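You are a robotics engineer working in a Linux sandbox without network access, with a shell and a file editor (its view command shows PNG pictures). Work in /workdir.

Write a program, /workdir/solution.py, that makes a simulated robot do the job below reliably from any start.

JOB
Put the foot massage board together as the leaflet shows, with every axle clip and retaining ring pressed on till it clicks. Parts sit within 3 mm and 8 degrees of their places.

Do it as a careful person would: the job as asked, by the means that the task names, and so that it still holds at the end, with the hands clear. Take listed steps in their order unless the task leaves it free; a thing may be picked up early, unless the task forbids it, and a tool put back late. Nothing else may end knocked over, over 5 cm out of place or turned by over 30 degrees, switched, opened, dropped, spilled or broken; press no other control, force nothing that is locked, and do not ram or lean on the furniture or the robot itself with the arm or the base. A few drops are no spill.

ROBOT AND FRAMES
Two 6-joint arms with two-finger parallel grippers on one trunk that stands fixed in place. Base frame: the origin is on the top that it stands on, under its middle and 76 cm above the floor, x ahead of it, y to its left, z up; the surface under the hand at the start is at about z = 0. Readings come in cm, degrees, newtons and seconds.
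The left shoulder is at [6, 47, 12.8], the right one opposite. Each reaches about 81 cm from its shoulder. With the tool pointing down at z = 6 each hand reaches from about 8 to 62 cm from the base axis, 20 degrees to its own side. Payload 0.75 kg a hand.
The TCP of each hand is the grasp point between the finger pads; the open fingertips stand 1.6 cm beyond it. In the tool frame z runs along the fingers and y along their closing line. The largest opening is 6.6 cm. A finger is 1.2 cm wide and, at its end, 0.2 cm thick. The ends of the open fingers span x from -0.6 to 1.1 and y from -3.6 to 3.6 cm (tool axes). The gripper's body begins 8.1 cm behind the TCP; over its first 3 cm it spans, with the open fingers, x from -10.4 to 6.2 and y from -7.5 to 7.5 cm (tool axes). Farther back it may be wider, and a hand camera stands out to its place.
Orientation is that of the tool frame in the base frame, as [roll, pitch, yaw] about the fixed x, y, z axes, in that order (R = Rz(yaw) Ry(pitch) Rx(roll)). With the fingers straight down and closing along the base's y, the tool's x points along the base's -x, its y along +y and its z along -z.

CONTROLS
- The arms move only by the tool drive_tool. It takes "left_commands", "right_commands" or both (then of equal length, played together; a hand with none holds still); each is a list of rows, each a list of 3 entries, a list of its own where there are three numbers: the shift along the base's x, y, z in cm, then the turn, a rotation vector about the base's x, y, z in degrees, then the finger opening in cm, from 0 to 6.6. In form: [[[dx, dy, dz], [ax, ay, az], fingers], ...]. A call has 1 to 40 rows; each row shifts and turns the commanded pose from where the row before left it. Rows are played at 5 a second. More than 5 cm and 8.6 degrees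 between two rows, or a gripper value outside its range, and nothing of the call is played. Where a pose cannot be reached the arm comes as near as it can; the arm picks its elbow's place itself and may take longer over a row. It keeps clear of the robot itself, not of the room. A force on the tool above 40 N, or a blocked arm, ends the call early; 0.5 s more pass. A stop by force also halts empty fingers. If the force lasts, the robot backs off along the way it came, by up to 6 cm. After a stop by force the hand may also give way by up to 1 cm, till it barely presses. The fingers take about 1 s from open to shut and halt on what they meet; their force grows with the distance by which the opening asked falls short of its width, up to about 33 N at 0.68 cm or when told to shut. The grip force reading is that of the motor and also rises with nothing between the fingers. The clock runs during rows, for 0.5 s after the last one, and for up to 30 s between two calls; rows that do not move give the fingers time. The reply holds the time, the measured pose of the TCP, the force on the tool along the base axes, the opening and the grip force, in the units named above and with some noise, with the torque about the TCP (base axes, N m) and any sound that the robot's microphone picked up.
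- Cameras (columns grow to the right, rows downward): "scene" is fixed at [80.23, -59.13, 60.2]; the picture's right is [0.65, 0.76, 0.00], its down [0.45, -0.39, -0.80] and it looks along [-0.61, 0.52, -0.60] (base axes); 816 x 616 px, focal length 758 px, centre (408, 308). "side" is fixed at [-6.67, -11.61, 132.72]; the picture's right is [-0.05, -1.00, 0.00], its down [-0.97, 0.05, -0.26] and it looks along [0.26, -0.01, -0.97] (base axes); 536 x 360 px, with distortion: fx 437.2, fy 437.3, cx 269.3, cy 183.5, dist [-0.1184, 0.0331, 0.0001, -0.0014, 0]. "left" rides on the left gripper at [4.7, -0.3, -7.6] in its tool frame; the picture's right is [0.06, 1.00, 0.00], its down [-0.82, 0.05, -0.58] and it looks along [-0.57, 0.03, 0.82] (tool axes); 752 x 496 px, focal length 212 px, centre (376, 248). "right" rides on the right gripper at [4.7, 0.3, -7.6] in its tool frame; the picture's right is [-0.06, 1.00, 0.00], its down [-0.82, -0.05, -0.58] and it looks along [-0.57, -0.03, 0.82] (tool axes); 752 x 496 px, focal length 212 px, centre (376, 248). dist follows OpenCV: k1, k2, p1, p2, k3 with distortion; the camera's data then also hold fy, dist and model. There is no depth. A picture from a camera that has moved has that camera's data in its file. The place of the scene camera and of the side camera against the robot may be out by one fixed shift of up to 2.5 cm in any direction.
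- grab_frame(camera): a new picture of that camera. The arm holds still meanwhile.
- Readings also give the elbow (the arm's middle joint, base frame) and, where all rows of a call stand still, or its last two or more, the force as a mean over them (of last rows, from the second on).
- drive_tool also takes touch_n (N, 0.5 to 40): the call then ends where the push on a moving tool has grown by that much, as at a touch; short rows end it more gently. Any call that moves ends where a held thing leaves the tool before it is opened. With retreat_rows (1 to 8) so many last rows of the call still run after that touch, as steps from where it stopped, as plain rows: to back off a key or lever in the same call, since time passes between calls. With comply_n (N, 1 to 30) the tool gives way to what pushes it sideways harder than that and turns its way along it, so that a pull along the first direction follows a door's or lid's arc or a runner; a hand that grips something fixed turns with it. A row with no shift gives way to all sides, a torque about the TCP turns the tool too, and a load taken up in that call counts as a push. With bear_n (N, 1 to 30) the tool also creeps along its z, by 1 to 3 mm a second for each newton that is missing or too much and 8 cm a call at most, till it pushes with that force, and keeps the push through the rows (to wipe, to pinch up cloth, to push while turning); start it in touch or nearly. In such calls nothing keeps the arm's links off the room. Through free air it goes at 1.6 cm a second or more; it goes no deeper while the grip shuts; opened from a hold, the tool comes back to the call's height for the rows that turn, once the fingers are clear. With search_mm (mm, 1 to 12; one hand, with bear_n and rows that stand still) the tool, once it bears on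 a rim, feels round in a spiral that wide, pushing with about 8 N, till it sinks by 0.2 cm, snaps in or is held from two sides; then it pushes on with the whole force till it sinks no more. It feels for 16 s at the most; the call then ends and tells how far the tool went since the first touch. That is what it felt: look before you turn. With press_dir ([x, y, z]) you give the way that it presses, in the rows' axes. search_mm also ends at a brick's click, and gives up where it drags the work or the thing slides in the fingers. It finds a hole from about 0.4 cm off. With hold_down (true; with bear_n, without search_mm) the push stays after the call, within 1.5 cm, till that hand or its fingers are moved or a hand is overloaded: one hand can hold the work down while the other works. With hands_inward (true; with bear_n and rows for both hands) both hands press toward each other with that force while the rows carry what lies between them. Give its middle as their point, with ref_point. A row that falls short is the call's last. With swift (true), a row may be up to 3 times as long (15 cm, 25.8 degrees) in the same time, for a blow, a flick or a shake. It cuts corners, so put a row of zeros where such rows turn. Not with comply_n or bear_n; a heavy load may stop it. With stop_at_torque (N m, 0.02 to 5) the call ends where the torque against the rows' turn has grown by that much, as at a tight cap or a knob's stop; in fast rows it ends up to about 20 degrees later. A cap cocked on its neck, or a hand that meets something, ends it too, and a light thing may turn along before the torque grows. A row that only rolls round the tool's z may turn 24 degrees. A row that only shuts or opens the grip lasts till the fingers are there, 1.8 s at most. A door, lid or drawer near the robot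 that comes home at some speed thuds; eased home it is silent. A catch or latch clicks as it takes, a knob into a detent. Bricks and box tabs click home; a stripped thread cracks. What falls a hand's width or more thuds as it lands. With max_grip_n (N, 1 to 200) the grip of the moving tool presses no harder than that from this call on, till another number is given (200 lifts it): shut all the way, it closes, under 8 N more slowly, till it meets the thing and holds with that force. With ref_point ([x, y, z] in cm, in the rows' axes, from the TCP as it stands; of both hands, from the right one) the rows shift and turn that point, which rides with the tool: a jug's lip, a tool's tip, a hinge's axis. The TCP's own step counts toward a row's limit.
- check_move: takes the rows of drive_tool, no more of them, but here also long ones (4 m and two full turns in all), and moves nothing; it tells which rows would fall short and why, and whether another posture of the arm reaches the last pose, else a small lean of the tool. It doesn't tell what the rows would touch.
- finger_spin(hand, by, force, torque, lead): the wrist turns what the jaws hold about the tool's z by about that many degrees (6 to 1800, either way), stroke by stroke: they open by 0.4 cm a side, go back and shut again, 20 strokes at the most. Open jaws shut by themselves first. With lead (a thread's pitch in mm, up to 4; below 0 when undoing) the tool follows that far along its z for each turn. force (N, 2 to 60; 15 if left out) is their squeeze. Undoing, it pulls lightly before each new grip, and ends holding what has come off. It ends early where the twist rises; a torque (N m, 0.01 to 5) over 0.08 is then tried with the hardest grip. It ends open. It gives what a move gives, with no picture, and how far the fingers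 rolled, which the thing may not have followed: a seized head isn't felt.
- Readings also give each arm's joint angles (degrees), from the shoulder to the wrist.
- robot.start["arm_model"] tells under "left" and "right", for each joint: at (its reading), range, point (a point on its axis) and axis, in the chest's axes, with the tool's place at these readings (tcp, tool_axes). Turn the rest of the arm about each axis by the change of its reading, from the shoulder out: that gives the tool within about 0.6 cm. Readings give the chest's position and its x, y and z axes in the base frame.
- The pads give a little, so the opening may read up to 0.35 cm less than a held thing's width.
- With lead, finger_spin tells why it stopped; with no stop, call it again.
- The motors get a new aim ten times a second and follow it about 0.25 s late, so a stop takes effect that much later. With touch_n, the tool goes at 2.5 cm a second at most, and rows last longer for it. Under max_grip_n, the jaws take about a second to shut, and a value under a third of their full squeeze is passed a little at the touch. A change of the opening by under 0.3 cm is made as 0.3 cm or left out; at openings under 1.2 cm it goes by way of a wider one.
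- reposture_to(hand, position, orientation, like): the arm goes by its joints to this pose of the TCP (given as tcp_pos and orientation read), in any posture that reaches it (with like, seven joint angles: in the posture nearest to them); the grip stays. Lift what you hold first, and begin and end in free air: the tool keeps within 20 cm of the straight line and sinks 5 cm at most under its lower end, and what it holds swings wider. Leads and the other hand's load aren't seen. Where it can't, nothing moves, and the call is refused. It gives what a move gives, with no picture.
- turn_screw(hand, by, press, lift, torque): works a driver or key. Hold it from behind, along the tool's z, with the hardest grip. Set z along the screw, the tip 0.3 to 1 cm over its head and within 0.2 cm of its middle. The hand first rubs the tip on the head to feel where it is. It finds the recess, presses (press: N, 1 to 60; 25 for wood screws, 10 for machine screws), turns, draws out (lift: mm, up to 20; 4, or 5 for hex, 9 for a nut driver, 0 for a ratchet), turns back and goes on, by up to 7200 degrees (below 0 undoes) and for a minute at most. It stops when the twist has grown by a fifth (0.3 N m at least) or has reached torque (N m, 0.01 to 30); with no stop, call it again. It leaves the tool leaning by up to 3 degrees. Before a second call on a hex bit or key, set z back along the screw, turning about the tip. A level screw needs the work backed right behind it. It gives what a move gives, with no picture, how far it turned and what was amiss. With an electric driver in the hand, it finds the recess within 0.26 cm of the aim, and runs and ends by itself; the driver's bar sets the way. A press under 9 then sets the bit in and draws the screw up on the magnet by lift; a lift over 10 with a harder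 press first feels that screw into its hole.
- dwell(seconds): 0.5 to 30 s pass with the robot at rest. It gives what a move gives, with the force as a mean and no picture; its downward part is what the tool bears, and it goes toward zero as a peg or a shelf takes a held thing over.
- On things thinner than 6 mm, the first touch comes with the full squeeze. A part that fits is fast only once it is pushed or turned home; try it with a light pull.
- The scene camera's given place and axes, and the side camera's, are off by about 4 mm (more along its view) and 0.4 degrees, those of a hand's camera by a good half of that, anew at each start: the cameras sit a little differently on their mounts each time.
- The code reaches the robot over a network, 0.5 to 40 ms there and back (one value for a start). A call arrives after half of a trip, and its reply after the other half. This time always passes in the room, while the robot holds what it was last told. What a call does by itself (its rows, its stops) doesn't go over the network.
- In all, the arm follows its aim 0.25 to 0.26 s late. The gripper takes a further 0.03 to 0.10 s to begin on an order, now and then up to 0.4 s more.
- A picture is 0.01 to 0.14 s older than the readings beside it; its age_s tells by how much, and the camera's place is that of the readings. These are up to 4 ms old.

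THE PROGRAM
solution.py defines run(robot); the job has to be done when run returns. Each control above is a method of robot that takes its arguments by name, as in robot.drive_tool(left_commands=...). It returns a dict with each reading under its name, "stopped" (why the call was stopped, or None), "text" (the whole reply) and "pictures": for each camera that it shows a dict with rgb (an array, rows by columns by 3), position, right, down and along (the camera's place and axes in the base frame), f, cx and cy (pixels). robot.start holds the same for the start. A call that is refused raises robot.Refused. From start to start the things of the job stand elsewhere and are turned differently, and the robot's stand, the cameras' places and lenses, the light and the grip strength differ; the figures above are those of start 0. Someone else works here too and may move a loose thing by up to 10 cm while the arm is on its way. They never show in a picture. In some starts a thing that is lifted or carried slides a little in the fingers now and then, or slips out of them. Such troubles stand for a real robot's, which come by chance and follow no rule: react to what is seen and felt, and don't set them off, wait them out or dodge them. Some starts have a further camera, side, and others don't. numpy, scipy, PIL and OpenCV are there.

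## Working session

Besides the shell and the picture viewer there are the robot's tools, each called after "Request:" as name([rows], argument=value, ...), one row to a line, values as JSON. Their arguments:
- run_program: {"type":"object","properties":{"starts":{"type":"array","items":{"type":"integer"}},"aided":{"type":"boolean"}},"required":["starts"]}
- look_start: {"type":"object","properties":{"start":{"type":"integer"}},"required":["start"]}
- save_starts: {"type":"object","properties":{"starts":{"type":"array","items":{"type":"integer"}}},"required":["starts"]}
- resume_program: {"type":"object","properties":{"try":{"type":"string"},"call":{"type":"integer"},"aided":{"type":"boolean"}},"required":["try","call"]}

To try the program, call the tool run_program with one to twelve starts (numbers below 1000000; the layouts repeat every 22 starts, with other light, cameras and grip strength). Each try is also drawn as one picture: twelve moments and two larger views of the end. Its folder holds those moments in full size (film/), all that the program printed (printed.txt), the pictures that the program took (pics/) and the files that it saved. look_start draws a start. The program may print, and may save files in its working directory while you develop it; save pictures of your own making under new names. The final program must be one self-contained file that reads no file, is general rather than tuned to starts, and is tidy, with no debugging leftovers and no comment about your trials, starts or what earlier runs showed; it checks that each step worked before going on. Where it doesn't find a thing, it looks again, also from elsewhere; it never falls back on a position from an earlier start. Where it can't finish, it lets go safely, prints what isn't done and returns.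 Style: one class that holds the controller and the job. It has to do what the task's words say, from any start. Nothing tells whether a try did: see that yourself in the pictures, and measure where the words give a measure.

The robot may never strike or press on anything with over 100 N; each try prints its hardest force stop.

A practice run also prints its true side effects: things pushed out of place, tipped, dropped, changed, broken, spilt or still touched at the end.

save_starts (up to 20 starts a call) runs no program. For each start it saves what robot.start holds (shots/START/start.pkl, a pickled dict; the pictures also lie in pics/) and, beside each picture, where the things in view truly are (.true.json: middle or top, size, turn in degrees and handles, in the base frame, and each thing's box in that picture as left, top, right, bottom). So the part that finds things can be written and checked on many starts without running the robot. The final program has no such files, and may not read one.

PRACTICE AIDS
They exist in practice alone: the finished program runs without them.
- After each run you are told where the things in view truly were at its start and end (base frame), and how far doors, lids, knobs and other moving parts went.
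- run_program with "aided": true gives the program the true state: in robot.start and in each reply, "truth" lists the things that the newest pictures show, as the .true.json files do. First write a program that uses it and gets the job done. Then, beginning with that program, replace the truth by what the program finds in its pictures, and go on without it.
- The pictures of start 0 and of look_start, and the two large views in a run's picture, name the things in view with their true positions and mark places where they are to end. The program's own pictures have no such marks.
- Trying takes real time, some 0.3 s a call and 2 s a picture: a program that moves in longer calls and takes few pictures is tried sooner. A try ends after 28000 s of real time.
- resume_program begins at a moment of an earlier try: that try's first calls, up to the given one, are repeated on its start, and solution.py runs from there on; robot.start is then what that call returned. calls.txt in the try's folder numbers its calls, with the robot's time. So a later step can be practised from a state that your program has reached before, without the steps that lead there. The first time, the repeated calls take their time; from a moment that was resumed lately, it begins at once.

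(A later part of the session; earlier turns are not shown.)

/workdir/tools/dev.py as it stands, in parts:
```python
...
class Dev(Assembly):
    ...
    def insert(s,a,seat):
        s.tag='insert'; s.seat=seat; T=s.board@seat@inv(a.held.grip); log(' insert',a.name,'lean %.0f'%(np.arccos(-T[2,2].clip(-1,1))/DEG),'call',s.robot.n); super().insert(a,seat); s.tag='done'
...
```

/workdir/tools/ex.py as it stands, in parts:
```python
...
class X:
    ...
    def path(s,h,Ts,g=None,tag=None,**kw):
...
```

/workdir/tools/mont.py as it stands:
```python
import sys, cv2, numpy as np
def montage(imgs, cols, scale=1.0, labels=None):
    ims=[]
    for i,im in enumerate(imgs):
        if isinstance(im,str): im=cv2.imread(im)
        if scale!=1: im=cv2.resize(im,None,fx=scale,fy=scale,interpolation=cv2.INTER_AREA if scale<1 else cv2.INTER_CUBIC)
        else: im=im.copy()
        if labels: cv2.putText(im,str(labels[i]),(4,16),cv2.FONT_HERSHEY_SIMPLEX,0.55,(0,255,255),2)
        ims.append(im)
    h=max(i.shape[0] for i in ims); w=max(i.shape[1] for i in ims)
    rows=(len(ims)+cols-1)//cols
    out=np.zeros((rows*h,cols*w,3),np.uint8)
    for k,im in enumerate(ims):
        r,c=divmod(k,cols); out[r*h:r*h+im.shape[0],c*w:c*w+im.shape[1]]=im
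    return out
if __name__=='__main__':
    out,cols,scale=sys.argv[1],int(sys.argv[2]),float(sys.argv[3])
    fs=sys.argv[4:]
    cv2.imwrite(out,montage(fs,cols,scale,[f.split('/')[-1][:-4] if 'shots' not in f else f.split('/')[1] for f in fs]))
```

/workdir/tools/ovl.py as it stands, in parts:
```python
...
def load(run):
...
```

```bash
cd /workdir && cat src/c_vision.py src/d_search.py src/e_terrain.py
```

```text
# ---------------------------------------------------------------- outlines in pictures

def project(view, points):
    return points[..., :2] / points[..., 2:] * view.f + view.centre


def sample(image, pixels):
    pixels = pixels.astype(np.float32)
    return cv2.remap(image, pixels[..., 0], pixels[..., 1], cv2.INTER_LINEAR,
                     borderMode=cv2.BORDER_REPLICATE)


def grown(mask, radius):
    size = 2 * int(round(radius)) + 1
    return cv2.dilate(mask, cv2.getStructuringElement(cv2.MORPH_ELLIPSE, (size, size)))


def contour(view, points):
    """The corners that outline a convex body in the camera's frame, cut off at the lens."""
    front = points[:, 2] > 1
    if not front.any():
        return None
    if not front.all():
        a, b = points[front][:, None], points[~front][None]
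        cuts = a + (b - a) * (a[..., 2:] - 1) / (a[..., 2:] - b[..., 2:])
        points = np.vstack([points[front], cuts.reshape(-1, 3)])
    order = cv2.convexHull(project(view, points).astype(np.float32), returnPoints=False)
    return points[order[:, 0]]


def silhouette(view, solids, place):
    """Each body's contour and rims; solids may depend on where they are seen from."""
    matrix = inv(view.camera) @ place
    solids = solids(inv(matrix)[:3, 3]) if callable(solids) else solids
    bodies = ([contour(view, points) for points in body] for body in placed(solids, matrix))
    return [body if all(rim is not None for rim in body) else body[:1]
            for body in bodies if body[0] is not None]


def paint(view, solids, place):
    """The mask of the pixels that these solids cover."""
    mask = np.zeros(view.size, np.uint8)
    for body in silhouette(view, solids, place):
        shapes = [cv2.fillConvexPoly(np.zeros_like(mask), np.round(project(view, ring) * 8)
                                     .astype(np.int32), 1, cv2.LINE_8, 3) for ring in body]
        mask |= shapes[0] & ~np.bitwise_and.reduce(shapes[1:]) if body[1:] else shapes[0]
    return mask


def covered(view, things, margin=3):
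    """The view with the pixels hidden too that these (solids, pose) cover."""
    mask = np.zeros(view.size, np.uint8)
    for solids, place in things:
        mask |= paint(view, solids, place)
    return Record(**{**vars(view), "hidden": view.hidden | grown(mask, margin)})


def unmasked(view):
    """The view with nothing hidden but its lowest rows, which show the gripper's body."""
    hidden = np.zeros(view.size, np.uint8)
    hidden[-34:] = 1
    return Record(**{**vars(view), "hidden": hidden})


def polygon(view, corners):
    """Pixel corners, side lengths and outward side normals of a contour."""
    start = project(view, corners)
    side = np.roll(start, -1, 0) - start
    length = norm(side, axis=1) + 1e-9
    return start, length, np.c_[side[:, 1], -side[:, 0]] / length[:, None]


def outside(polygons, pixels):
    """Signed pixel distance from a silhouette, capped at 5."""
    distance = np.full(len(pixels), 5.)
    for body in polygons:
        corners = body[0][0]
        near = ((pixels > corners.min(0) - 5) & (pixels < corners.max(0) + 5)).all(1)
        beyond = [(pixels[near] @ normal.T - (normal * start).sum(1)).max(1)
                  for start, _, normal in body]
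        own = np.maximum(beyond[0], -np.max(beyond[1:], 0)) if body[1:] else beyond[0]
        distance[near] = np.minimum(distance[near], own)
    return distance


def outline(view, solids, place, spacing):
    """Points along the visible outline (camera frame) and its outward normals there."""
    bodies = silhouette(view, solids, place)
    polygons = [[polygon(view, ring) for ring in body] for body in bodies]
    points, normals = [np.zeros((0, 3))], [np.zeros((0, 2))]
    for body, shapes in zip(bodies, polygons):
        for number, (ring, (_, length, normal)) in enumerate(zip(body, shapes)):
            ends = np.r_[0, np.cumsum(length)]
            stops = np.arange(spacing / 2, ends[-1], spacing)
            side = np.searchsorted(ends, stops) - 1
            a, b, share = ring[side], np.roll(ring, -1, 0)[side], (stops - ends[side]) / length[side]
            share = share * a[:, 2] / (share * a[:, 2] + (1 - share) * b[:, 2])
            points.append(a + share[:, None] * (b - a))
            normals.append(-normal[side] if number else normal[side])
    points, normals = np.vstack(points), np.vstack(normals)
    pixels = project(view, points)
    keep = ((pixels > 4) & (pixels < np.array(view.size[::-1]) - 5)).all(1)
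    for along in (-3, 0, 3):
        column, row = np.round(pixels[keep] + along * normals[keep]).astype(int).T
        keep[keep] = view.hidden[row, column] == 0
    points, normals, pixels = points[keep], normals[keep], pixels[keep]
    on, out, under = outside(polygons, np.vstack(
        [pixels + along * normals for along in (0, 2.5, -1.5)])).reshape(3, -1)
    keep = (abs(on) < .05) & (out > 1.8) & (under < -.3)
    return points[keep], normals[keep]


def edge_offsets(view, colour, pixels, normals, reach):
    """How far along each normal the colour's edge lies, and whether there is one."""
    steps = np.arange(-reach - 1.5, reach + 1.6, .5)
    profile = sample(view.rgb, pixels[:, None] + steps[:, None] * normals[:, None])
    profile = np.log(profile + 6) @ COLOURS[colour].tone
    wide, narrow = profile[:, :-6] - profile[:, 6:], profile[:, 2:-4] - profile[:, 4:-2]
    steps = steps[3:-3]
    best = np.argmax((wide + narrow) * (1 - .5 * (steps / (reach + .5)) ** 2), 1)
    found = wide[np.arange(len(best)), best] > COLOURS[colour].contrast
    across = steps[best][:, None] + np.linspace(-1.75, 1.75, 8)
    rgb = sample(view.rgb, pixels[:, None] + across[..., None] * normals[:, None])
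    rgb = rgb - rgb[:, -1:]
    inner = (rgb * rgb[:, :1]).sum(2) / ((rgb[:, :1] ** 2).sum(2) + 1e-6)
    return steps[best] - 2 + .5 * np.clip(inner, 0, 1).sum(1), found


def edge_clues(view, layers, place, pivot, spacing, reach):
    """Rows of: outline point and its effect on the edge (pivot's frame), offset, found."""
    into, rows = inv(pivot) @ view.camera, [np.zeros((0, 8))]
    for number, (colour, solids) in enumerate(layers):
        if number:
            view = covered(view, [(layers[number - 1][1], place)], 1)
        points, normals = outline(view, solids, place, spacing)
        if len(points):
            push = np.c_[normals, -(normals * points[:, :2]).sum(1) / points[:, 2]]
            rows.append(np.column_stack([
                apply(into, points), (push * view.f / points[:, 2:]) @ into[:3, :3].T,
                *edge_offsets(view, colour, project(view, points), normals, reach)]))
    return np.vstack(rows)


def fit(views, layers, guess, pivot, spread, reaches, spacing=2., halo=.35):
    """Moves a model until its outline lies on the pictures' edges.

    layers: (colour, solids) from front to back. guess: the model's pose in the base frame.
    It may shift along and turn about the axes of pivot by about spread, and its outline may
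    look wider or narrower all round by about halo pixels. The score is the share that fits.
    """
    place, change, prior = guess, np.zeros(6), np.diag(np.r_[spread, halo] ** -2.)
    for reach in reaches:
        clues = np.vstack([edge_clues(view, layers, place, pivot, spacing, reach) for view in views])
        points, push, offset, _ = np.hsplit(clues[clues[:, 7] > 0], (3, 6, 7))
        if len(points) < 10:
            return Record(pose=guess, score=0., edges=0)
        slope = np.c_[push, np.cross(points - change[:3], push), np.ones(len(push))]
        offset, step = offset[:, 0], np.zeros(7)
        for rounds in range(2, 8):
            weight = 1 / (1 + ((offset - slope @ step) / max(.4, reach / rounds)) ** 2)
            weighted = slope.T * weight / EDGE_NOISE ** 2
            step = np.linalg.solve(weighted @ slope + prior,
                                   weighted @ offset - prior @ np.r_[change, 0])
        change[:3] += step[:3]
        change[3:] = between(np.eye(4), pose(turn=step[3:6]) @ pose(turn=change[3:]))[3:]
        place = pivot @ pose(change[:3], change[3:]) @ inv(pivot) @ guess
    edges = int((abs(offset - slope @ step) < .8).sum())
    known = weighted @ slope
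    known = known[:6, :6] - np.outer(known[6, :6], known[6, :6]) / (known[6, 6] + prior[6, 6])
    return Record(pose=place, change=change, score=edges / len(clues), edges=edges,
                  information=known, halo=step[6])


# ---------------------------------------------------------------- searching pictures

def camera_pose(picture):
    axes = np.array([picture[name] for name in ("right", "down", "along")]).T
    return pose(picture["position"], Rotation.from_matrix(axes).as_rotvec())


def develop(picture):
    return Record(rgb=picture["rgb"].astype(np.float32), size=picture["rgb"].shape[:2],
                  f=picture["f"], centre=np.array([picture["cx"], picture["cy"]]) - .5)


def wood_colour(views):
    """The log colour that the table has in one camera's views."""
    logs = np.log(np.vstack([view.rgb[::6, ::6].reshape(-1, 3) for view in views]) + 6)
    red, blue = logs[:, 0] - logs[:, 1], logs[:, 2] - logs[:, 1]
    return np.median(logs[(red > 0) & (red < .45) & (blue < -.1) & (blue > -.7) & (logs[:, 1] > 4)], 0)


def signs(view, colour):
    """For each pixel: 1 where it has this colour, -1 where not, 0 where it is hidden."""
    logs = np.log(view.rgb + 6) - view.arm.wood
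    red, blue, light = logs[..., 0] - logs[..., 1], logs[..., 2] - logs[..., 1], logs[..., 1]
    margins = np.min(COLOURS[colour].test(red, blue, light), 0)
    return np.clip(margins / .08, -1, 1).astype(np.float32) * (1 - view.hidden)


def look_up(view, image, points):
    """The image's values in the directions of a grid of points; 0 outside of the view."""
    points = apply(inv(view.camera), points)
    pixels = np.clip(project(view, np.maximum(points, (-np.inf, -np.inf, .1))), -9, 9999)
    shown = (pixels > 0).all(-1) & (pixels < view.size[::-1]).all(-1) & (points[..., 2] > 1)
    return sample(image, pixels) * shown


def grid(step, height=0.):
    """The middles of square cells all over the table, at this height."""
    x, y = MAP_CORNER[:, None, None] + (np.indices(np.round(MAP_EXTENT / step).astype(int)) + .5) * step
    return np.dstack([x, y, np.full_like(x, height)])


def nearness(view, points):
    """How much a view counts for these points."""
    return (20 / norm(points - view.camera[:3, 3], axis=-1)) ** 6


def mosaic(views, images, points, blur=0):
    """The views' signs merged over a grid of points, from -1 to 1."""
    votes = np.array([look_up(view, image, points) * nearness(view, points)
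                      for view, image in zip(views, images)], np.float32)
    total, weight = (cv2.GaussianBlur(part.sum(0), (0, 0), blur + .1) for part in (votes, abs(votes)))
    return total / (weight + 1e-3)


def plan_view(view, centre, half, cell):
    """A made-up view from the same lens straight down at a level square around centre."""
    side = 2 * int(half / cell) + 1
    plan = Record(camera=pose(view.camera[:3, 3], np.pi * X), size=(side, side), centre=0,
                  f=(view.camera[2, 3] - centre[2]) / cell)
    plan.centre = side // 2 - project(plan, apply(inv(plan.camera), centre)[0])
    row, column = (np.indices(plan.size) - side // 2) * cell
    plan.points = centre + np.dstack([column, -row, 0 * row])
    return plan


def match(views, layers, poses, centre, radius, reach, cell, band):
    """Slides each pose's silhouette over the table; gives (score, pose), the best first."""
    scores = [0] * len(poses)
    for view in views:
        wide, tight = (plan_view(view, centre, half, cell) for half in (radius + reach, radius))
        for colour, solids in layers:
            image = look_up(view, signs(view, colour), wide.points)
            for number, guess in enumerate(poses):
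                inside = paint(tight, solids, guess)
                around = grown(inside, band / cell) - inside
                pattern = np.float32(inside / max(inside.sum(), 1) - around / max(around.sum(), 1))
                scores[number] += cv2.matchTemplate(image, pattern, cv2.TM_CCORR)
    matches = []
    for score, guess in zip(scores, poses):
        row, column = np.array(np.unravel_index(score.argmax(), score.shape)) - len(score) // 2
        matches.append((score.max() / (2 * len(layers) * len(views)),
                        moved(guess, np.array([column, -row, 0]) * cell)))
    return sorted(matches, key=lambda pair: -pair[0])


def blobs(views, kind, floor):
    """Places where the views agree on a patch of the part's colour and size, the best first."""
    points = grid(.4, kind.rests[0][2, 3] + floor)
    image = mosaic(views, [signs(view, kind.colour) for view in views], points)
    distance = norm(np.indices((37, 37)) - 18, axis=0) * .4
    core, rim = distance < kind.core, abs(distance - kind.radius - .6) < .4
    score = cv2.filter2D(image, -1, np.float32(core / core.sum() - rim / rim.sum())) / 2
    peaks = (score > .25) & (score == grown(score, 5))
    return points[peaks][np.argsort(-score[peaks])]


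def best_views(views, point, count):
    """The nearest views that show all that is around a point."""
    def worth(view):
        shown = look_up(view, np.float32(1 - view.hidden), point + lathe([(2, 0)], sides=8)[None])
        return shown.mean() ** 4 * nearness(view, point)

    ranked = sorted(views, key=worth, reverse=True)[:count]
    return [view for view in ranked if worth(view) >= worth(ranked[0]) / 20]


def refit(views, kind, guess, shift, tilt):
    """A resting part's pose from its outline; it may be off by about shift cm and tilt degrees."""
    turn = [1e-4] * 3 if kind.colour == "steel" else np.array([tilt, tilt, 10]) * DEG
    scale = views[0].f / norm(views[0].camera[:3, 3] - guess[:3, 3])
    return fit(views, [(kind.colour, kind.looks)], guess, pose(guess[:3, 3]),
               np.r_[shift, shift, .04 + .02 * tilt, turn], np.geomspace(max(3, 1.5 * shift * scale), 2, 5))


def identify(views, kind, point, floors, tilt):
    """The pose of a part near this point that suits the views best, with its score."""
    views = best_views(views, point, 3)
    poses = [pose((*point[:2], floor), yaw * DEG * Z) @ rest for floor in floors
             for rest, yaws in zip(kind.rests, kind.yaws) for yaw in yaws]
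    finds = []
    for overlap, guess in match(views, [(kind.colour, kind.looks)], poses, point,
                                kind.radius + 2.5, 1.5, .12, .45)[:4]:
        found = refit(views, kind, guess, .3, tilt)
        finds.append(Record(kind=kind, pose=found.pose, score=found.score * overlap, tilt=tilt))
    return max(finds, key=lambda part: part.score)


# ---------------------------------------------------------------- the table as a height map

CELL = .2
MAP_POINTS = grid(CELL)
MAP_SIZE = MAP_POINTS.shape[:2]


def cells(points):
    """Row and column of the map for points in the base frame."""
    index = ((points[..., :2] - MAP_CORNER) / CELL).astype(int)
    return np.clip(index[..., 0], 0, MAP_SIZE[0] - 1), np.clip(index[..., 1], 0, MAP_SIZE[1] - 1)


def raise_map(heights, solids, place):
    """Raises the map to the upper surface of these solids."""
    for corners, *_ in placed(solids, place):
        (top, left), (bottom, right) = cells(corners.min(0)), cells(corners.max(0))
        window = np.s_[top:bottom + 1, left:right + 1]
        faces = np.unique(ConvexHull(corners).equations.round(5) + 1e-6 * np.r_[Z, 0], axis=0)
        levels = -(MAP_POINTS[window] @ faces[:, :3].T + faces[:, 3]) / faces[:, 2]
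        upper, lower = levels[..., faces[:, 2] > 0].min(-1), levels[..., faces[:, 2] < 0].max(-1)
        heights[window] = np.maximum(heights[window], np.where(upper > lower, upper, 0))


def map_ground(views, known):
    """The heights of trays and clutter; known lists the (solids, pose) that are neither."""
    clear, trays = [], []
    for view in views:
        masked, wood = covered(view, known, 4).hidden, signs(view, "wood") > 0
        free = np.uint8((cv2.blur(np.float32(wood), (3, 3)) > .5) | (masked > view.hidden))
        clear.append(np.float32(cv2.erode(free, np.ones((3, 3)))))
        trays.append(signs(view, "tray") * (wood & (masked == 0)))

    def filled(height):
        points = grid(.8, height)
        return sum(look_up(view, image, points) * (nearness(view, points) > .004)
                   for view, image in zip(views, clear)) < .9

    # At the sides, all that no view sees through and that has support counts as solid. Clutter
    # ahead of the work cannot be seen from behind; it is taken to lean back as the leaflet does.
    foot, x = filled(.5), grid(.8)[..., 0]
    layer, hull = foot & (x > ROBOT_FRONT) & (x < WORK_FRONT), 0.
    for height in np.arange(1, CLUTTER_TOP + 1):
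        layer = filled(height) & (cv2.dilate(np.uint8(layer), None, iterations=2) > 0)
        hull = np.where(layer, height + .5, hull)
    ahead = cv2.morphologyEx(np.uint8(foot & (x > WORK_FRONT)), cv2.MORPH_OPEN, np.ones((7, 7)))
    slope = np.cumsum(np.maximum.accumulate(ahead), 0) * .8 * np.tan(LEAFLET_SLOPE)
    tray = (TRAY_TOP - .1) * (mosaic(views, trays, grid(.4, TRAY_TOP), 2) > 0)
    return np.max([cv2.resize(np.float32(part), MAP_SIZE[::-1], interpolation=cv2.INTER_NEAREST)
                   for part in (hull, np.minimum(slope, 30), tray)], 0)


def headroom(points, heights):
    """How far the lowest of each set of points is above the map."""
    return (points[..., 2] - heights[cells(points)]).min(-1)


def way_out(tool):
    """The direction, as near to straight up as can be, in which open jaws leave a part."""
    way = Z - tool[2, 1] * tool[:3, 1]
    return way / norm(way)


def corners_of(kind):
    return np.vstack([body[0] for body in kind.solids])
```

```bash
cd /workdir && cat tools/dev.py devsol.py build.sh br.sh sh.sh tools/ed.py; ls runs | tail -20; df -h /workdir | tail -1
```

```text
"""instrumentation for practice runs"""
LIMIT=8
import sys, pickle, time, numpy as np, copy, builtins, os, traceback
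import core
from core import *
np.set_printoptions(suppress=True,linewidth=200,precision=2)
def log(*a):
    with open('log.txt','a') as f: builtins.print(*a,file=f)
KIND={k.name:k for k in KINDS}
class Spy:
    def __init__(s,r,n=0): s.r=r; s.start=r.start; s.Refused=r.Refused; s.n=n; s.truth=r.start.get('truth'); s.last=r.start; s.pic=None; s.time=0
    def __getattr__(s,name):
        f=getattr(s.r,name)
        def call(**k):
            out=f(**k); s.n+=1
            if name=='grab_frame': s.truth=out.get('truth'); s.pic=out['pictures'][k['camera']]
            else: s.last=out; s.time=out.get('time',s.time)
            lines=[l for l in out['text'].split('\n') if not l.startswith(('time','left_','right_','chest','left joints','right joints','truth','stops so far'))]
            if name=='drive_tool':
                a='left' if 'left_commands' in k else 'right'; R=k[a+'_commands']
                with open('trace.txt','a') as t: builtins.print(s.n,a[0],'rows',len(R),'sum',np.sum([r[0] for r in R],0),np.sum([r[1] for r in R],0),'%.1f'%R[-1][2],'pos',out[a+'_tcp_pos'],'F',out[a+'_contact_force'],'q',out[a+'_joint angles'],'gap',out[a+'_finger_gap'],file=t)
            if name=='grab_frame': lines=[l for l in lines if 'heard' in l]
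            if lines: log('   [call %d]'%s.n,' | '.join(lines)[:300])
            return out
        return call
def true_pose(t): return pose(t['centre'],t['yaw']*DEG*Z)
_fit=core.fit
FITS=[]
def spyfit(views,layers,*a,**k):
    f=_fit(views,layers,*a,**k); FITS.append(f); del FITS[:-20]; return f
core.fit=spyfit
def fs(f): return '%.2f n%d'%(f.score,f.edges)+(' h%.2f %s %s'%(f.halo,f.change[:3],f.change[3:]/DEG) if f.edges else '')
class Dev(Assembly):
    def __init__(s,robot):
        super().__init__(Spy(robot)); s.views=[]; s.tag=None
    def photograph(s,arm):
        v=super().photograph(arm); v.k=len(s.views); v.truth=s.robot.truth
        s.views.append(dict(n=s.robot.n,arm=arm.name,joints=v.joints,gap=arm.gap,truth=s.robot.truth,camera=v.camera,errors=arm.errors.copy(),tool=s.tool(arm),f=v.f,held=arm.held and (arm.held.kind.name,arm.held.grip.copy()),
            board=s.board if s.boards else None,mounted=[(k.name,n) for k,n in s.mounted],loose=[(p.kind.name,p.pose) for p in s.loose],tag=s.tag))
        return v
    def rel(s,kind,seat):
        T=s.robot.truth or []
        b=[t for t in T if t['name']=='massage board']; c=[t for t in T if t['name']==kind.name]
        if not b or not c: return ''
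        B=pose((*b[0]['centre'][:2],0),b[0]['yaw']*DEG*Z); t=min(c,key=lambda t:norm((B@seat)[:3,3]-t['centre']))
        return 'TRUE %s yaw %.0f tilt %s'%(apply(inv(B),np.array(t['centre']))[0]-seat[:3,3],(t['yaw']-b[0]['yaw']+90)%180-90,t['tilt'])
    def err(s,tool,board,held):
        T=s.robot.truth or []; kind=held.kind
        b=[t for t in T if t['name']=='massage board']; c=[t for t in T if t['name']==kind.name]
        if not b or not c: return ''
        B=pose((*b[0]['centre'][:2],0),b[0]['yaw']*DEG*Z); E=inv(board)@tool; est=(E@held.grip)[:3,3]
        d=min((apply(inv(B),np.array(t['centre']))[0]-est for t in c),key=norm)
        return ' ERR %s %s'%(kind.colour,E[:3,:3].T@d)
    def see_board(s,v,search=False):
        m=s.misfit; n=len(s.boards); r=super().see_board(v,search)
        if (not r and s.tag not in('sweep','pick')) or len(s.boards)!=n or s.misfit-m>9 or False: log('  v%d board'%v.k,r,fs(FITS[-1])[:10],'epochs',len(s.boards),'dmisfit %.1f'%(s.misfit-m),s.boards[-1]*(1,1,1/DEG) if len(s.boards)!=n else '')
        return r
    def find_mount(s,a,V): super().find_mount(a,V); log('mount',a.name,fs(FITS[-1]))
    def sweep(s,a,x): s.tag='sweep'; return super().sweep(a,x)
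    def study_board(s,a): s.tag='study'; r=super().study_board(a); log('errors',a.name,a.errors[:6]/DEG,a.errors[6:9],a.errors[9:]/DEG); return r
    def take_stock(s,V):
        super().take_stock(V); log('stock',len(s.loose),'missing',sum(map(s.missing,KINDS)),'call',s.robot.n,'sightings',len(s.sightings),'epochs',len(s.boards))
        for p in s.loose: log('    %.2f'%p.score,p.kind.name,p.pose[:3,3],'up',p.pose[2,:3])
        s.grounds=getattr(s,'grounds',[])+[s.ground.astype(np.float16)]
    def see_held(s,v):
        g=v.arm.held.grip; super().see_held(v); k=v.arm.held.kind
        log('  v%d held'%v.k,fs(FITS[-1]) if k.colour!='steel' else '','gap',v.arm.gap,(s.rel(k,s.seat)+s.err(v.tool,v.board,v.arm.held)) if s.tag=='insert' else '')
        if s.tag=='insert': s.lastboard=v.board
    def see_seated(s,v,k,seat): r=super().see_seated(v,k,seat); log('  v%d seated'%v.k,r,fs(FITS[-1]) if k.colour!='steel' else 'glint %d'%(signs(v,'glint')[paint(v,k.looks,getattr(v,'board',s.board)@seat)>0]>0).sum(),s.rel(k,seat)); return r
    def pick(s,p):
        s.tag='pick'; log(' pick',p.arm.name,p.part.pose[:3,3],'cost %.2f lean %.0f w%.1f'%(p.cost,np.arccos(-p.tool[2,2].clip(-1,1))/DEG,p.part.kind.widths[p.grasp]),'call',s.robot.n); super().pick(p)
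    def lay_down(s,a,p): P=p.place; s.tag='lay'; log(' lay',P[:3,3],'up',P[2,:3],'call',s.robot.n); super().lay_down(a,p)
    def insert(s,a,seat):
        s.tag='insert'; s.seat=seat; T=s.board@seat@inv(a.held.grip); log(' insert',a.name,'lean %.0f'%(np.arccos(-T[2,2].clip(-1,1))/DEG),'call',s.robot.n); super().insert(a,seat); s.tag='done'
    def press_home(s,k,seat): s.tag='home'; log(' press_home call',s.robot.n); super().press_home(k,seat)
    def settle(s,arm,goal,w):
        n=s.robot.n; e0=between(s.tool(arm),goal)[:3]; super().settle(arm,goal,w); e=between(s.tool(arm),goal)
        if s.robot.n-n>7: log('  settle',s.robot.n-n,e0,e[:3],e[3:]/DEG)
    def nudge(s,arm,goal,onward=(0,0,0)):
        super().nudge(arm,goal,onward); s.trace.append(np.r_[(s.tool(arm)-moved(goal,onward))[:3,3],arm.force[2]])
    trace=[]
    def lower(s,arm,goal,way=Z):
        s.trace=[]; r=super().lower(arm,goal,way); t=np.array(s.trace).reshape(-1,4); log('  lower left %.2f'%r,'side',np.round(norm(t[:,:2],axis=1)*10,1),'push',np.round(t[:,3]).astype(int)); return r
    def command(s,arm,aims,rest):
        super().command(arm,aims,rest)
        if getattr(s,'pressing',None) is not None: s.pressing.append(np.r_[s.tool(arm)[:3,3],s.robot.last[arm.name+'_contact_force']])
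    def press(s,arm,h):
        if s.robot.truth and arm.held and arm.held.kind.colour=='red' and not s.clicked:
            s.robot.grab_frame(camera=arm.name); s.views.append(dict(s.views[-1],tag='extra')); log('  bottom',s.rel(arm.held.kind,s.seat),s.err(s.tool(arm),s.lastboard,arm.held))
        s.pressing=[]; P=s.tool(arm)[:3,3]
        try: super().press(arm,h)
        finally:
            t=np.array(s.pressing).reshape(-1,6); s.pressing=None
            if len(t): log('  press',np.round(t[:,5]).astype(int),'moved',t[-2:,:3][0]-P,'F',t[-2:,3:][0])
    def recover(s):
        log(' !! SETBACK',str(sys.exc_info()[1])[:90],'call',s.robot.n); s.total=getattr(s,'total',0)+1
        if s.total>LIMIT: raise SystemError('dev limit')
        super().recover()
    def persist(s,step,*a):
        if a:
            k=a[0]; n=sum(q is k for q,_ in s.mounted); log('##',k.name,n,'t=%.0f'%s.robot.time); s.checkpoint('%d_%d'%([q is k for q in KINDS].index(True),n))
        return super().persist(step,*a)
    def dump(s):
        pickle.dump(dict(views=s.views,arms={a.name:dict(shoulder=a.shoulder,mount=a.mount,errors=a.errors,wood=a.wood) for a in s.arms},boards=s.boards,sightings=s.sightings,grounds=getattr(s,'grounds',[])),open('dev.pkl','wb'))
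    def checkpoint(s,name):
        class P(pickle.Pickler):
            def persistent_id(p,o): return o.name if any(o is k for k in KINDS) else None
        import gzip
        with gzip.open(f'ck_{name}.pkl','wb',1) as f: P(f).dump((s.robot.n,{k:v for k,v in vars(s).items() if k not in('robot','views','grounds')}))
        log('   ck',name,'call',s.robot.n)
    @classmethod
    def resume(c,robot,path):
        import gzip
        class U(pickle.Unpickler):
            def persistent_load(u,n): return KIND[n]
        n,state=U(gzip.open(path,'rb')).load(); s=c.__new__(c); vars(s).update(state); s.robot=Spy(robot or Record(start={},Refused=None),n); s.views=[]; return s
def run(robot):
    d=Dev(robot)
    try: d.run()
    except SystemError: log('dev limit')
    except Exception: log(traceback.format_exc()); raise
    finally: d.dump(); log('END calls',d.robot.n,'mounted',len(d.mounted),'cpu %.0f'%time.process_time())
import sys; sys.path.insert(0,'/workdir/tools')
from dev import run
#!/bin/sh
cd /workdir && cat src/*.py > tools/core.py && python -c "import sys; sys.path.insert(0,'tools'); import core"
#!/bin/sh
# troubles only
for r in "$@"; do d=$(ls -d /workdir/runs/$r* | tail -1); echo "=== $d"; grep "!!\|END\|^stock\|out of reach\|stopped\|lay \|press_home\|Error\|dev limit\|seated False\|thud" $d/log.txt | cut -c1-150 | head -${N:-25}; done
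#!/bin/sh
# short view of a log
for r in "$@"; do d=$(ls -d /workdir/runs/$r* | tail -1); echo "=== $d"; grep -v "^    0\.\|^   ck" $d/log.txt | cut -c1-170; done
def sub(f,a,b):
    f='/workdir/'+f; s=open(f).read(); assert s.count(a)==1,(f,s.count(a),a); open(f,'w').write(s.replace(a,b))
015_start8
016_start8
017_start14
017_start8
018_start45
019_start8
020_start8
021_start8
022_start12
022_start19
022_start20
022_start7
023_start10
023_start11
023_start12
023_start20
023_start21
023_start3
023_start4
023_start6
/dev/vda        252G  3.7G   78G   5% /
```

```bash
cd /workdir && ./sh.sh 023_start3 | tail -32; cat runs/023_start3/printed.txt | tail -5; grep -n "SETBACK" runs/023_start*/log.txt | cut -c1-170
```

```text
  lower left 0.01 side [0.2 0.6 0.4 0.1 0.5 0.5] push [6 5 6 5 5 5]
  v76 held  gap 2.64 
 insert right lean 0 call 378
  v77 held  gap 2.64 TRUE [0.17 0.24 3.6 ] yaw -46 tilt 1 ERR steel [-0.03 -0.05 -0.06]
  v78 held  gap 2.64 TRUE [-0.06 -0.04  1.6 ] yaw -46 tilt 0 ERR steel [-0.08  0.03 -0.09]
  lower left -0.02 side [0.9] push [7]
  v79 seated True glint 156 TRUE [-0.06 -0.04  0.  ] yaw -46 tilt 3
## large retaining ring 0 t=543
 pick right [ 33.31 -23.62   1.89] cost 0.09 lean 1 w5.1 call 393
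  lower left -0.10 side [0.2 0.3 0.3 0.2 0.4 0.2] push [5 5 5 5 5 5]
  v81 held 0.97 n273 h-0.14 [ 0.05  0.02 -0.02] [-0.02  0.05  1.81] gap 4.98 
 insert right lean 0 call 406
  v82 held 0.99 n215 h-0.16 [ 0.02  0.01 -0.04] [0.03 0.55 0.17] gap 4.98 TRUE [-0.2  -0.04  3.33] yaw -53 tilt 1 ERR orange [-0.03 -0.09  0.  ]
  v83 held 0.96 n228 h-0.12 [ 0.01 -0.01 -0.  ] [-0.25 -0.37  0.27] gap 4.98 TRUE [0.01 0.04 1.43] yaw -52 tilt 1 ERR orange [ 0.   -0.08  0.06]
  lower left 0.17 side [1.1 0.3 0.2 0.6 0.8] push [ 5  5  6 11 17]
   [call 418] heard: snap
  press [17  3] moved [-0.05 -0.08 -0.07] F [ 2.2  6.  16.9]
## large retaining ring 1 t=578
 pick right [ 44.66 -38.43   1.48] cost 2.74 lean 24 w5.1 call 422
  lower left -0.03 side [0.4 0.5 0.7 0.4 0.2 1.1 0.6] push [4 4 5 5 5 4 6]
  v85 held 0.55 n91 h-0.04 [ 0.05  0.05 -0.11] [-2.71  5.83  1.3 ] gap 4.92 
 !! SETBACK there is no way to put the large retaining ring down call 436
 !! SETBACK there is no way to put the large retaining ring down call 438
 !! SETBACK there is no way to put the large retaining ring down call 440
 !! SETBACK there is no way to put the large retaining ring down call 442
 !! SETBACK there is no way to put the large retaining ring down call 444
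 !! SETBACK there is no way to put the large retaining ring down call 446
 !! SETBACK there is no way to put the large retaining ring down call 448
 !! SETBACK there is no way to put the large retaining ring down call 450
 !! SETBACK there is no way to put the large retaining ring down call 452
dev limit
END calls 452 mounted 11 cpu 34
runs/023_start10/log.txt:36: !! SETBACK the board is not where it was call 86
runs/023_start10/log.txt:207: !! SETBACK the small retaining ring did not go down into its seat call 596
runs/023_start20/log.txt:35: !! SETBACK the fingers did not get down round the fluted roller call 109
runs/023_start20/log.txt:52: !! SETBACK the fingers did not get down round the fluted roller call 163
runs/023_start20/log.txt:90: !! SETBACK the axle clip is not where it was call 273
runs/023_start21/log.txt:129: !! SETBACK no small steel ball is in sight and in reach call 350
runs/023_start21/log.txt:138: !! SETBACK no small steel ball is in sight and in reach call 390
runs/023_start3/log.txt:145: !! SETBACK there is no way to put the large retaining ring down call 436
runs/023_start3/log.txt:146: !! SETBACK there is no way to put the large retaining ring down call 438
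runs/023_start3/log.txt:147: !! SETBACK there is no way to put the large retaining ring down call 440
runs/023_start3/log.txt:148: !! SETBACK there is no way to put the large retaining ring down call 442
runs/023_start3/log.txt:149: !! SETBACK there is no way to put the large retaining ring down call 444
runs/023_start3/log.txt:150: !! SETBACK there is no way to put the large retaining ring down call 446
runs/023_start3/log.txt:151: !! SETBACK there is no way to put the large retaining ring down call 448
runs/023_start3/log.txt:152: !! SETBACK there is no way to put the large retaining ring down call 450
runs/023_start3/log.txt:153: !! SETBACK there is no way to put the large retaining ring down call 452
runs/023_start4/log.txt:37: !! SETBACK the fingers did not get down round the fluted roller call 107
runs/023_start4/log.txt:102: !! SETBACK there is no way to put the axle clip down call 303
```

```bash
cd /workdir && cat /tmp/h.py /tmp/h2.py /tmp/v.py /tmp/e.py /tmp/st.py tools/ovl.py
```

```text
import sys; sys.path.insert(0,'/workdir/tools')
from ovl import *
from collections import defaultdict
cases=[]
for run in sys.argv[1:]:
  D=load(run)
  for k,v in enumerate(D['views']):
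    if v['tag']!='insert' or not v['held'] or 'ball' in v['held'][0] or not v['truth']: continue
    w=view_of(D,k,False); kind=KIND[v['held'][0]]; grip=v['held'][1]
    T=v['truth']; b=[t for t in T if t['name']=='massage board']; c=[t for t in T if t['name']==kind.name]
    if not b or not c: continue
    things=[(KIND[n].solids,v['board']@KIND[n].seats[i]) for n,i in v['mounted']]
    f=fit([covered(w,[(kind.solids,w.tool@grip)]+things)],BOARD,v['board'],w.camera,[.3]*3+[.6*DEG]*3,(6,4,2,2),3.)
    if f.score<.62: continue
    B=pose((*b[0]['centre'][:2],0),b[0]['yaw']*DEG*Z)
    p=min((apply(inv(w.tool)@f.pose@inv(B),np.array(t['centre']))[0] for t in c),key=lambda p:norm(p-grip[:3,3]))
    if norm(p-grip[:3,3])>.8: continue
    seat=min(kind.seats,key=lambda s:norm((f.pose@s-w.tool@grip)[:3,3]))
    cases.append(dict(run=run,k=k,kind=kind.name,grip=grip,true=p,rgb=w.rgb.astype(np.uint8),camera=inv(w.tool)@w.camera,gap=v['gap'],f=w.f,board=inv(w.tool)@f.pose,mounted=v['mounted'],lift=(w.tool@grip-f.pose@seat)[2,3]))
pickle.dump(cases,open('/tmp/held.pkl','wb')); print(len(cases))
import sys; sys.path.insert(0,'/workdir/tools')
from ovl import *
from collections import defaultdict
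cases=pickle.load(open('/tmp/held.pkl','rb'))
def mkview(c,mask):
    w=develop(dict(rgb=c['rgb'],f=c['f'],cx=376,cy=248)); w.camera=c['camera']
    w.hidden=grown(paint(w,fingers(FINGER,c['gap']),np.eye(4)),3)*np.uint8(mask); w.hidden[-34:]=1
    return w
def old(c,guess):
    k=KIND[c['kind']]; return fit([mkview(c,1)],[(k.colour,k.looks)],guess,pose(guess[:3,3]),(.3,.05,.2,2*DEG,8*DEG,2*DEG),(10,7,4,3,2,2))
def new(c,guess,extra=0.,halo=.35,spread=(.3,.05,.3,2*DEG,8*DEG,2*DEG),balls=False):
    k=KIND[c['kind']]; h=c['gap']/2+extra; g0=guess.copy(); g0[1,3]=0
    looks=placed([[np.clip(p,(-99,-h,-99),(99,h,99)) for p in body] for body in placed(k.looks,g0)],inv(g0))
    w=mkview(c,0)
    if balls: w=covered(w,[(KIND[n].solids,c['board']@KIND[n].seats[i]) for n,i in c['mounted'] if 'ball' in n],1)
    return fit([w],[(k.colour,looks)],guess,pose(guess[:3,3]),spread,(10,7,4,3,2,2),halo=halo)
def test(name,fn,kinds=None):
    S=defaultdict(list); rng=np.random.default_rng(1)
    for c in cases:
        if kinds and KIND[c['kind']].colour not in kinds: continue
        g=c['grip'].copy(); d=rng.choice([-1,1],3)*(.12,0,.25); g[:3,3]=c['true']*(1,0,1)+d
        f=fn(c,g); e=c['true']-f.pose[:3,3]; S[KIND[c['kind']].colour,c['lift']<2.4].append(np.r_[e,e@(-.45,0,.89),e@(.89,0,.45),f.score,getattr(f,'halo',0)])
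    print(name)
    for k in sorted(S): a=np.array(S[k]); print('  ',k,len(a),'mean',a.mean(0),'sd',a.std(0)[:5],'minscore %.2f'%a[:,5].min())
if __name__=='__main__':
    test('old',old); test('new',new)
import sys; sys.path.insert(0,'/workdir/tools')
from ovl import *
run=sys.argv[1]; D=load(run); ims=[]
for k in map(int,sys.argv[2:]):
    w=view_of(D,k,False); v=D['views'][k]; im=cv2.resize(canvas(w),None,fx=2,fy=2,interpolation=cv2.INTER_CUBIC)
    if v['board'] is not None:
        B=v['board']; f=fit([covered(w,[(KIND[v['held'][0]].solids,w.tool@v['held'][1])] if v['held'] else [])],BOARD,B,w.camera,[.3]*3+[.6*DEG]*3,(6,4,2,2),3.)
        print(k,fs(f)); wire(im,w,FITTINGS+PLATE,f.pose,(0,255,0),2)
    if v['held']: wire(im,w,KIND[v['held'][0]].solids,w.tool@v['held'][1],(255,255,0),2)
    ims.append(im[100:850,250:1250])
cv2.imwrite('/workdir/view/a.png',np.hstack(ims) if len(ims)<3 else np.vstack([np.hstack(ims[i:i+2]) for i in range(0,len(ims)-1,2)]))
import sys,re,glob,numpy as np
np.set_printoptions(suppress=True,precision=2,linewidth=200)
from collections import defaultdict
S=defaultdict(list)
for f in sum([glob.glob(f'/workdir/runs/{a}*/log.txt') for a in sys.argv[1:]],[]):
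    i=0
    for l in open(f):
        if l.startswith(' insert'): i=0; lean=int(l.split()[3])
        m=re.search(r'held.*gap (\S+) .*ERR (\w+) \[(.*?)\]',l)
        if m:
            S[m.group(2),round(float(m.group(1))),min(i,1),lean>20].append([float(x) for x in m.group(3).split()]); i+=1
for k in sorted(S): a=np.array(S[k]); print(k,len(a),'median',np.median(a,0),'sd',a.std(0),'max',abs(a).max(0))
import sys,time; sys.path.insert(0,'/workdir/tools')
from ovl import *
import dev; dev.log=print
run,ck,a,b=sys.argv[1],sys.argv[2],int(sys.argv[3]),int(sys.argv[4])
D=load(run); s=Dev.resume(None,f'/workdir/runs/{run}/ck_{ck}.pkl')
V=[view_of(D,k,False) for k in range(a,b)]
for v in V: v.gap=v.arm.gap
s.boards=[D['boards'][min(2,len(D['boards'])-1)]]
_id=core.identify
def spy(views,kind,point,floors,tilt):
    r=_id(views,kind,point,floors,tilt)
    if len(floors)>2: print('  onboard',kind.name,point,'%.2f'%r.score,(inv(s.board)@r.pose)[:3,3],r.pose[2,:3])
    return r
core.identify=spy
t=time.process_time(); s.take_stock(V); print(time.process_time()-t)
import sys,pickle,glob; sys.path.insert(0,'/workdir/tools')
from dev import *
from mont import montage
ASM=Assembly.__new__(Assembly)
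def load(run):
    D=pickle.load(open(f'/workdir/runs/{run}/dev.pkl','rb'))
    fs=[f for f in sorted(glob.glob(f'/workdir/runs/{run}/pics/*.png')) if '/000_' not in f]
    fs.sort(key=lambda f:int(f.split('/')[-1].split('_')[0]))
    for v,f in zip(D['views'],fs): v['file']=f
    D['wood']={n:D['arms'][n]['wood'] if D['arms'][n].get('wood') is not None else wood_colour([Record(rgb=cv2.imread(v['file'])[...,::-1].astype(np.float32)) for v in [v for v in D['views'] if v['arm']==n][:13]]) for n in('left','right') if any(v['arm']==n for v in D['views'])}
    for a in D['arms'].values(): a.pop('wood',None); a['errors']=np.r_[a['errors'],0,0][:14]
    for v in D['views']: v['errors']=np.r_[v['errors'],0,0][:14]
    return D
def view_of(D,k,final=True):
    v=D['views'][k]; rgb=cv2.imread(v['file'])[...,::-1]; w=develop(dict(rgb=rgb,f=v['f'],cx=376,cy=248))
    a=Record(**D['arms'][v['arm']],name=v['arm'],joints=v['joints'],gap=v['gap'],held=None)
    a.wood=D['wood'][v['arm']]
    if not final: a.errors=v['errors']
    w.arm,w.joints,w.camera=a,a.joints,ASM.camera(a,a.joints)[0]; w.truth=v['truth']; w.tool=ASM.tool(a)
    w.hidden=grown(paint(w,fingers(FINGER,a.gap),w.tool),3); w.hidden[-34:]=1
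    return w
def canvas(w,gamma=.8): return np.ascontiguousarray((255*(w.rgb/255)**gamma).astype(np.uint8)[...,::-1])
def wire(im,w,solids,T,col=(0,255,0),k=1,o=(0,0)):
    for body in silhouette(w,solids,T):
        for ring in body: cv2.polylines(im,[np.round(((project(w,ring)-o+.5)*k-.5)*8).astype(np.int32)],True,col,1,cv2.LINE_AA,3)
    return im
def zoom(w,P,half,size=360,gamma=.8):
    c=project(w,apply(inv(w.camera),np.array(P,float))[0]); d=norm(w.camera[:3,3]-P); r=max(8,int(half*w.f/d*1.15)); o=np.round(c).astype(int)-r
    im=cv2.copyMakeBorder(canvas(w,gamma),400,400,400,400,cv2.BORDER_CONSTANT)[o[1]+400:o[1]+400+2*r,o[0]+400:o[0]+400+2*r]
    return cv2.resize(im,(size,size),interpolation=cv2.INTER_CUBIC),size/(2*r),o
```

```bash
cd /workdir && python /tmp/v.py 023_start3 84 85 && python - <<'E'
import sys; sys.path.insert(0,'tools')
from ovl import *
D=load('023_start3')
for k in (84,85):
    v=D['views'][k]; print([ (t['name'],t['centre'],t['tilt']) for t in v['truth'] if 'large ret' in t['name']])
    if v['held']: print(v['tool']@v['held'][1])
E
grep "    0\." runs/023_start3/log.txt | head -20
```

```text
84 0.00 n0
85 0.00 n0
[('large retaining ring', [25.8, -1.3, 3.9], 0), ('large retaining ring', [45.0, -38.1, 1.4], 12)]
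[('large retaining ring', [25.8, -1.3, 3.9], 0), ('large retaining ring', [45.7, -37.9, 6.4], 11)]
[[  0.98  -0.09   0.17  45.35]
 [  0.11   0.99  -0.09 -38.46]
 [ -0.15   0.11   0.98   6.28]
 [  0.     0.     0.     1.  ]]
    0.78 axle clip [26.92 29.43  1.77] up [-0.    0.01  1.  ]
    0.76 small retaining ring [ 41.16 -30.     1.77] up [ 0. -0.  1.]
    0.74 axle clip [26.81 20.63  1.78] up [-0.  0.  1.]
    0.71 large retaining ring [ 33.31 -23.62   1.89] up [0.01 0.   1.  ]
    0.71 small retaining ring [ 32.38 -35.22   1.85] up [ 0. -0.  1.]
    0.71 axle clip [26.86 25.01  1.8 ] up [-0.    0.01  1.  ]
    0.68 axle clip [26.79 16.22  1.76] up [ 0.01 -0.    1.  ]
    0.60 fluted roller [37.37 26.81  2.68] up [ 0.01 -0.02  1.  ]
    0.58 small steel ball [ 33.11 -29.22   2.29] up [0. 0. 1.]
    0.55 small steel ball [ 25.72 -29.14   2.3 ] up [-0.  0.  1.]
    0.53 large steel ball [ 25.86 -22.92   2.67] up [-0.  0.  1.]
    0.52 large retaining ring [ 44.66 -38.43   1.48] up [-0.16  0.14  0.98]
    0.50 ribbed roller [37.29 18.8   2.6 ] up [ 0.01 -0.01  1.  ]
    0.45 large steel ball [ 25.71 -35.36   2.7 ] up [-0. -0.  1.]
  v42 held 0.96 n146 h-0.10 [-0.01  0.    0.03] [ 0.63 -0.22  0.66] gap 2.98 TRUE [0.09 0.77 3.33] yaw -1 tilt 2 ERR red [-0.01  0.06 -0.05]
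  v47 held 0.93 n152 h-0.10 [-0.04 -0.01  0.09] [-0.35 -1.22 -0.22] gap 2.96 TRUE [ 0.02 -0.59  3.63] yaw -1 tilt 0 ERR red [ 0.    0.03 -0.04]
  press [18 18  7] moved [ 0.    0.05 -0.1 ] F [ 1.9 -0.5 18.1]
  v53 held 0.95 n156 h-0.37 [-0.    0.    0.01] [-0.41 -0.51 -0.37] gap 2.96 TRUE [-0.1   0.51  1.83] yaw 0 tilt 1 ERR red [-0.07  0.07  0.02]
  v72 held  gap 2.64 TRUE [-0.05  0.21  2.8 ] yaw -31 tilt 2 ERR steel [-0.08  0.    0.01]
```

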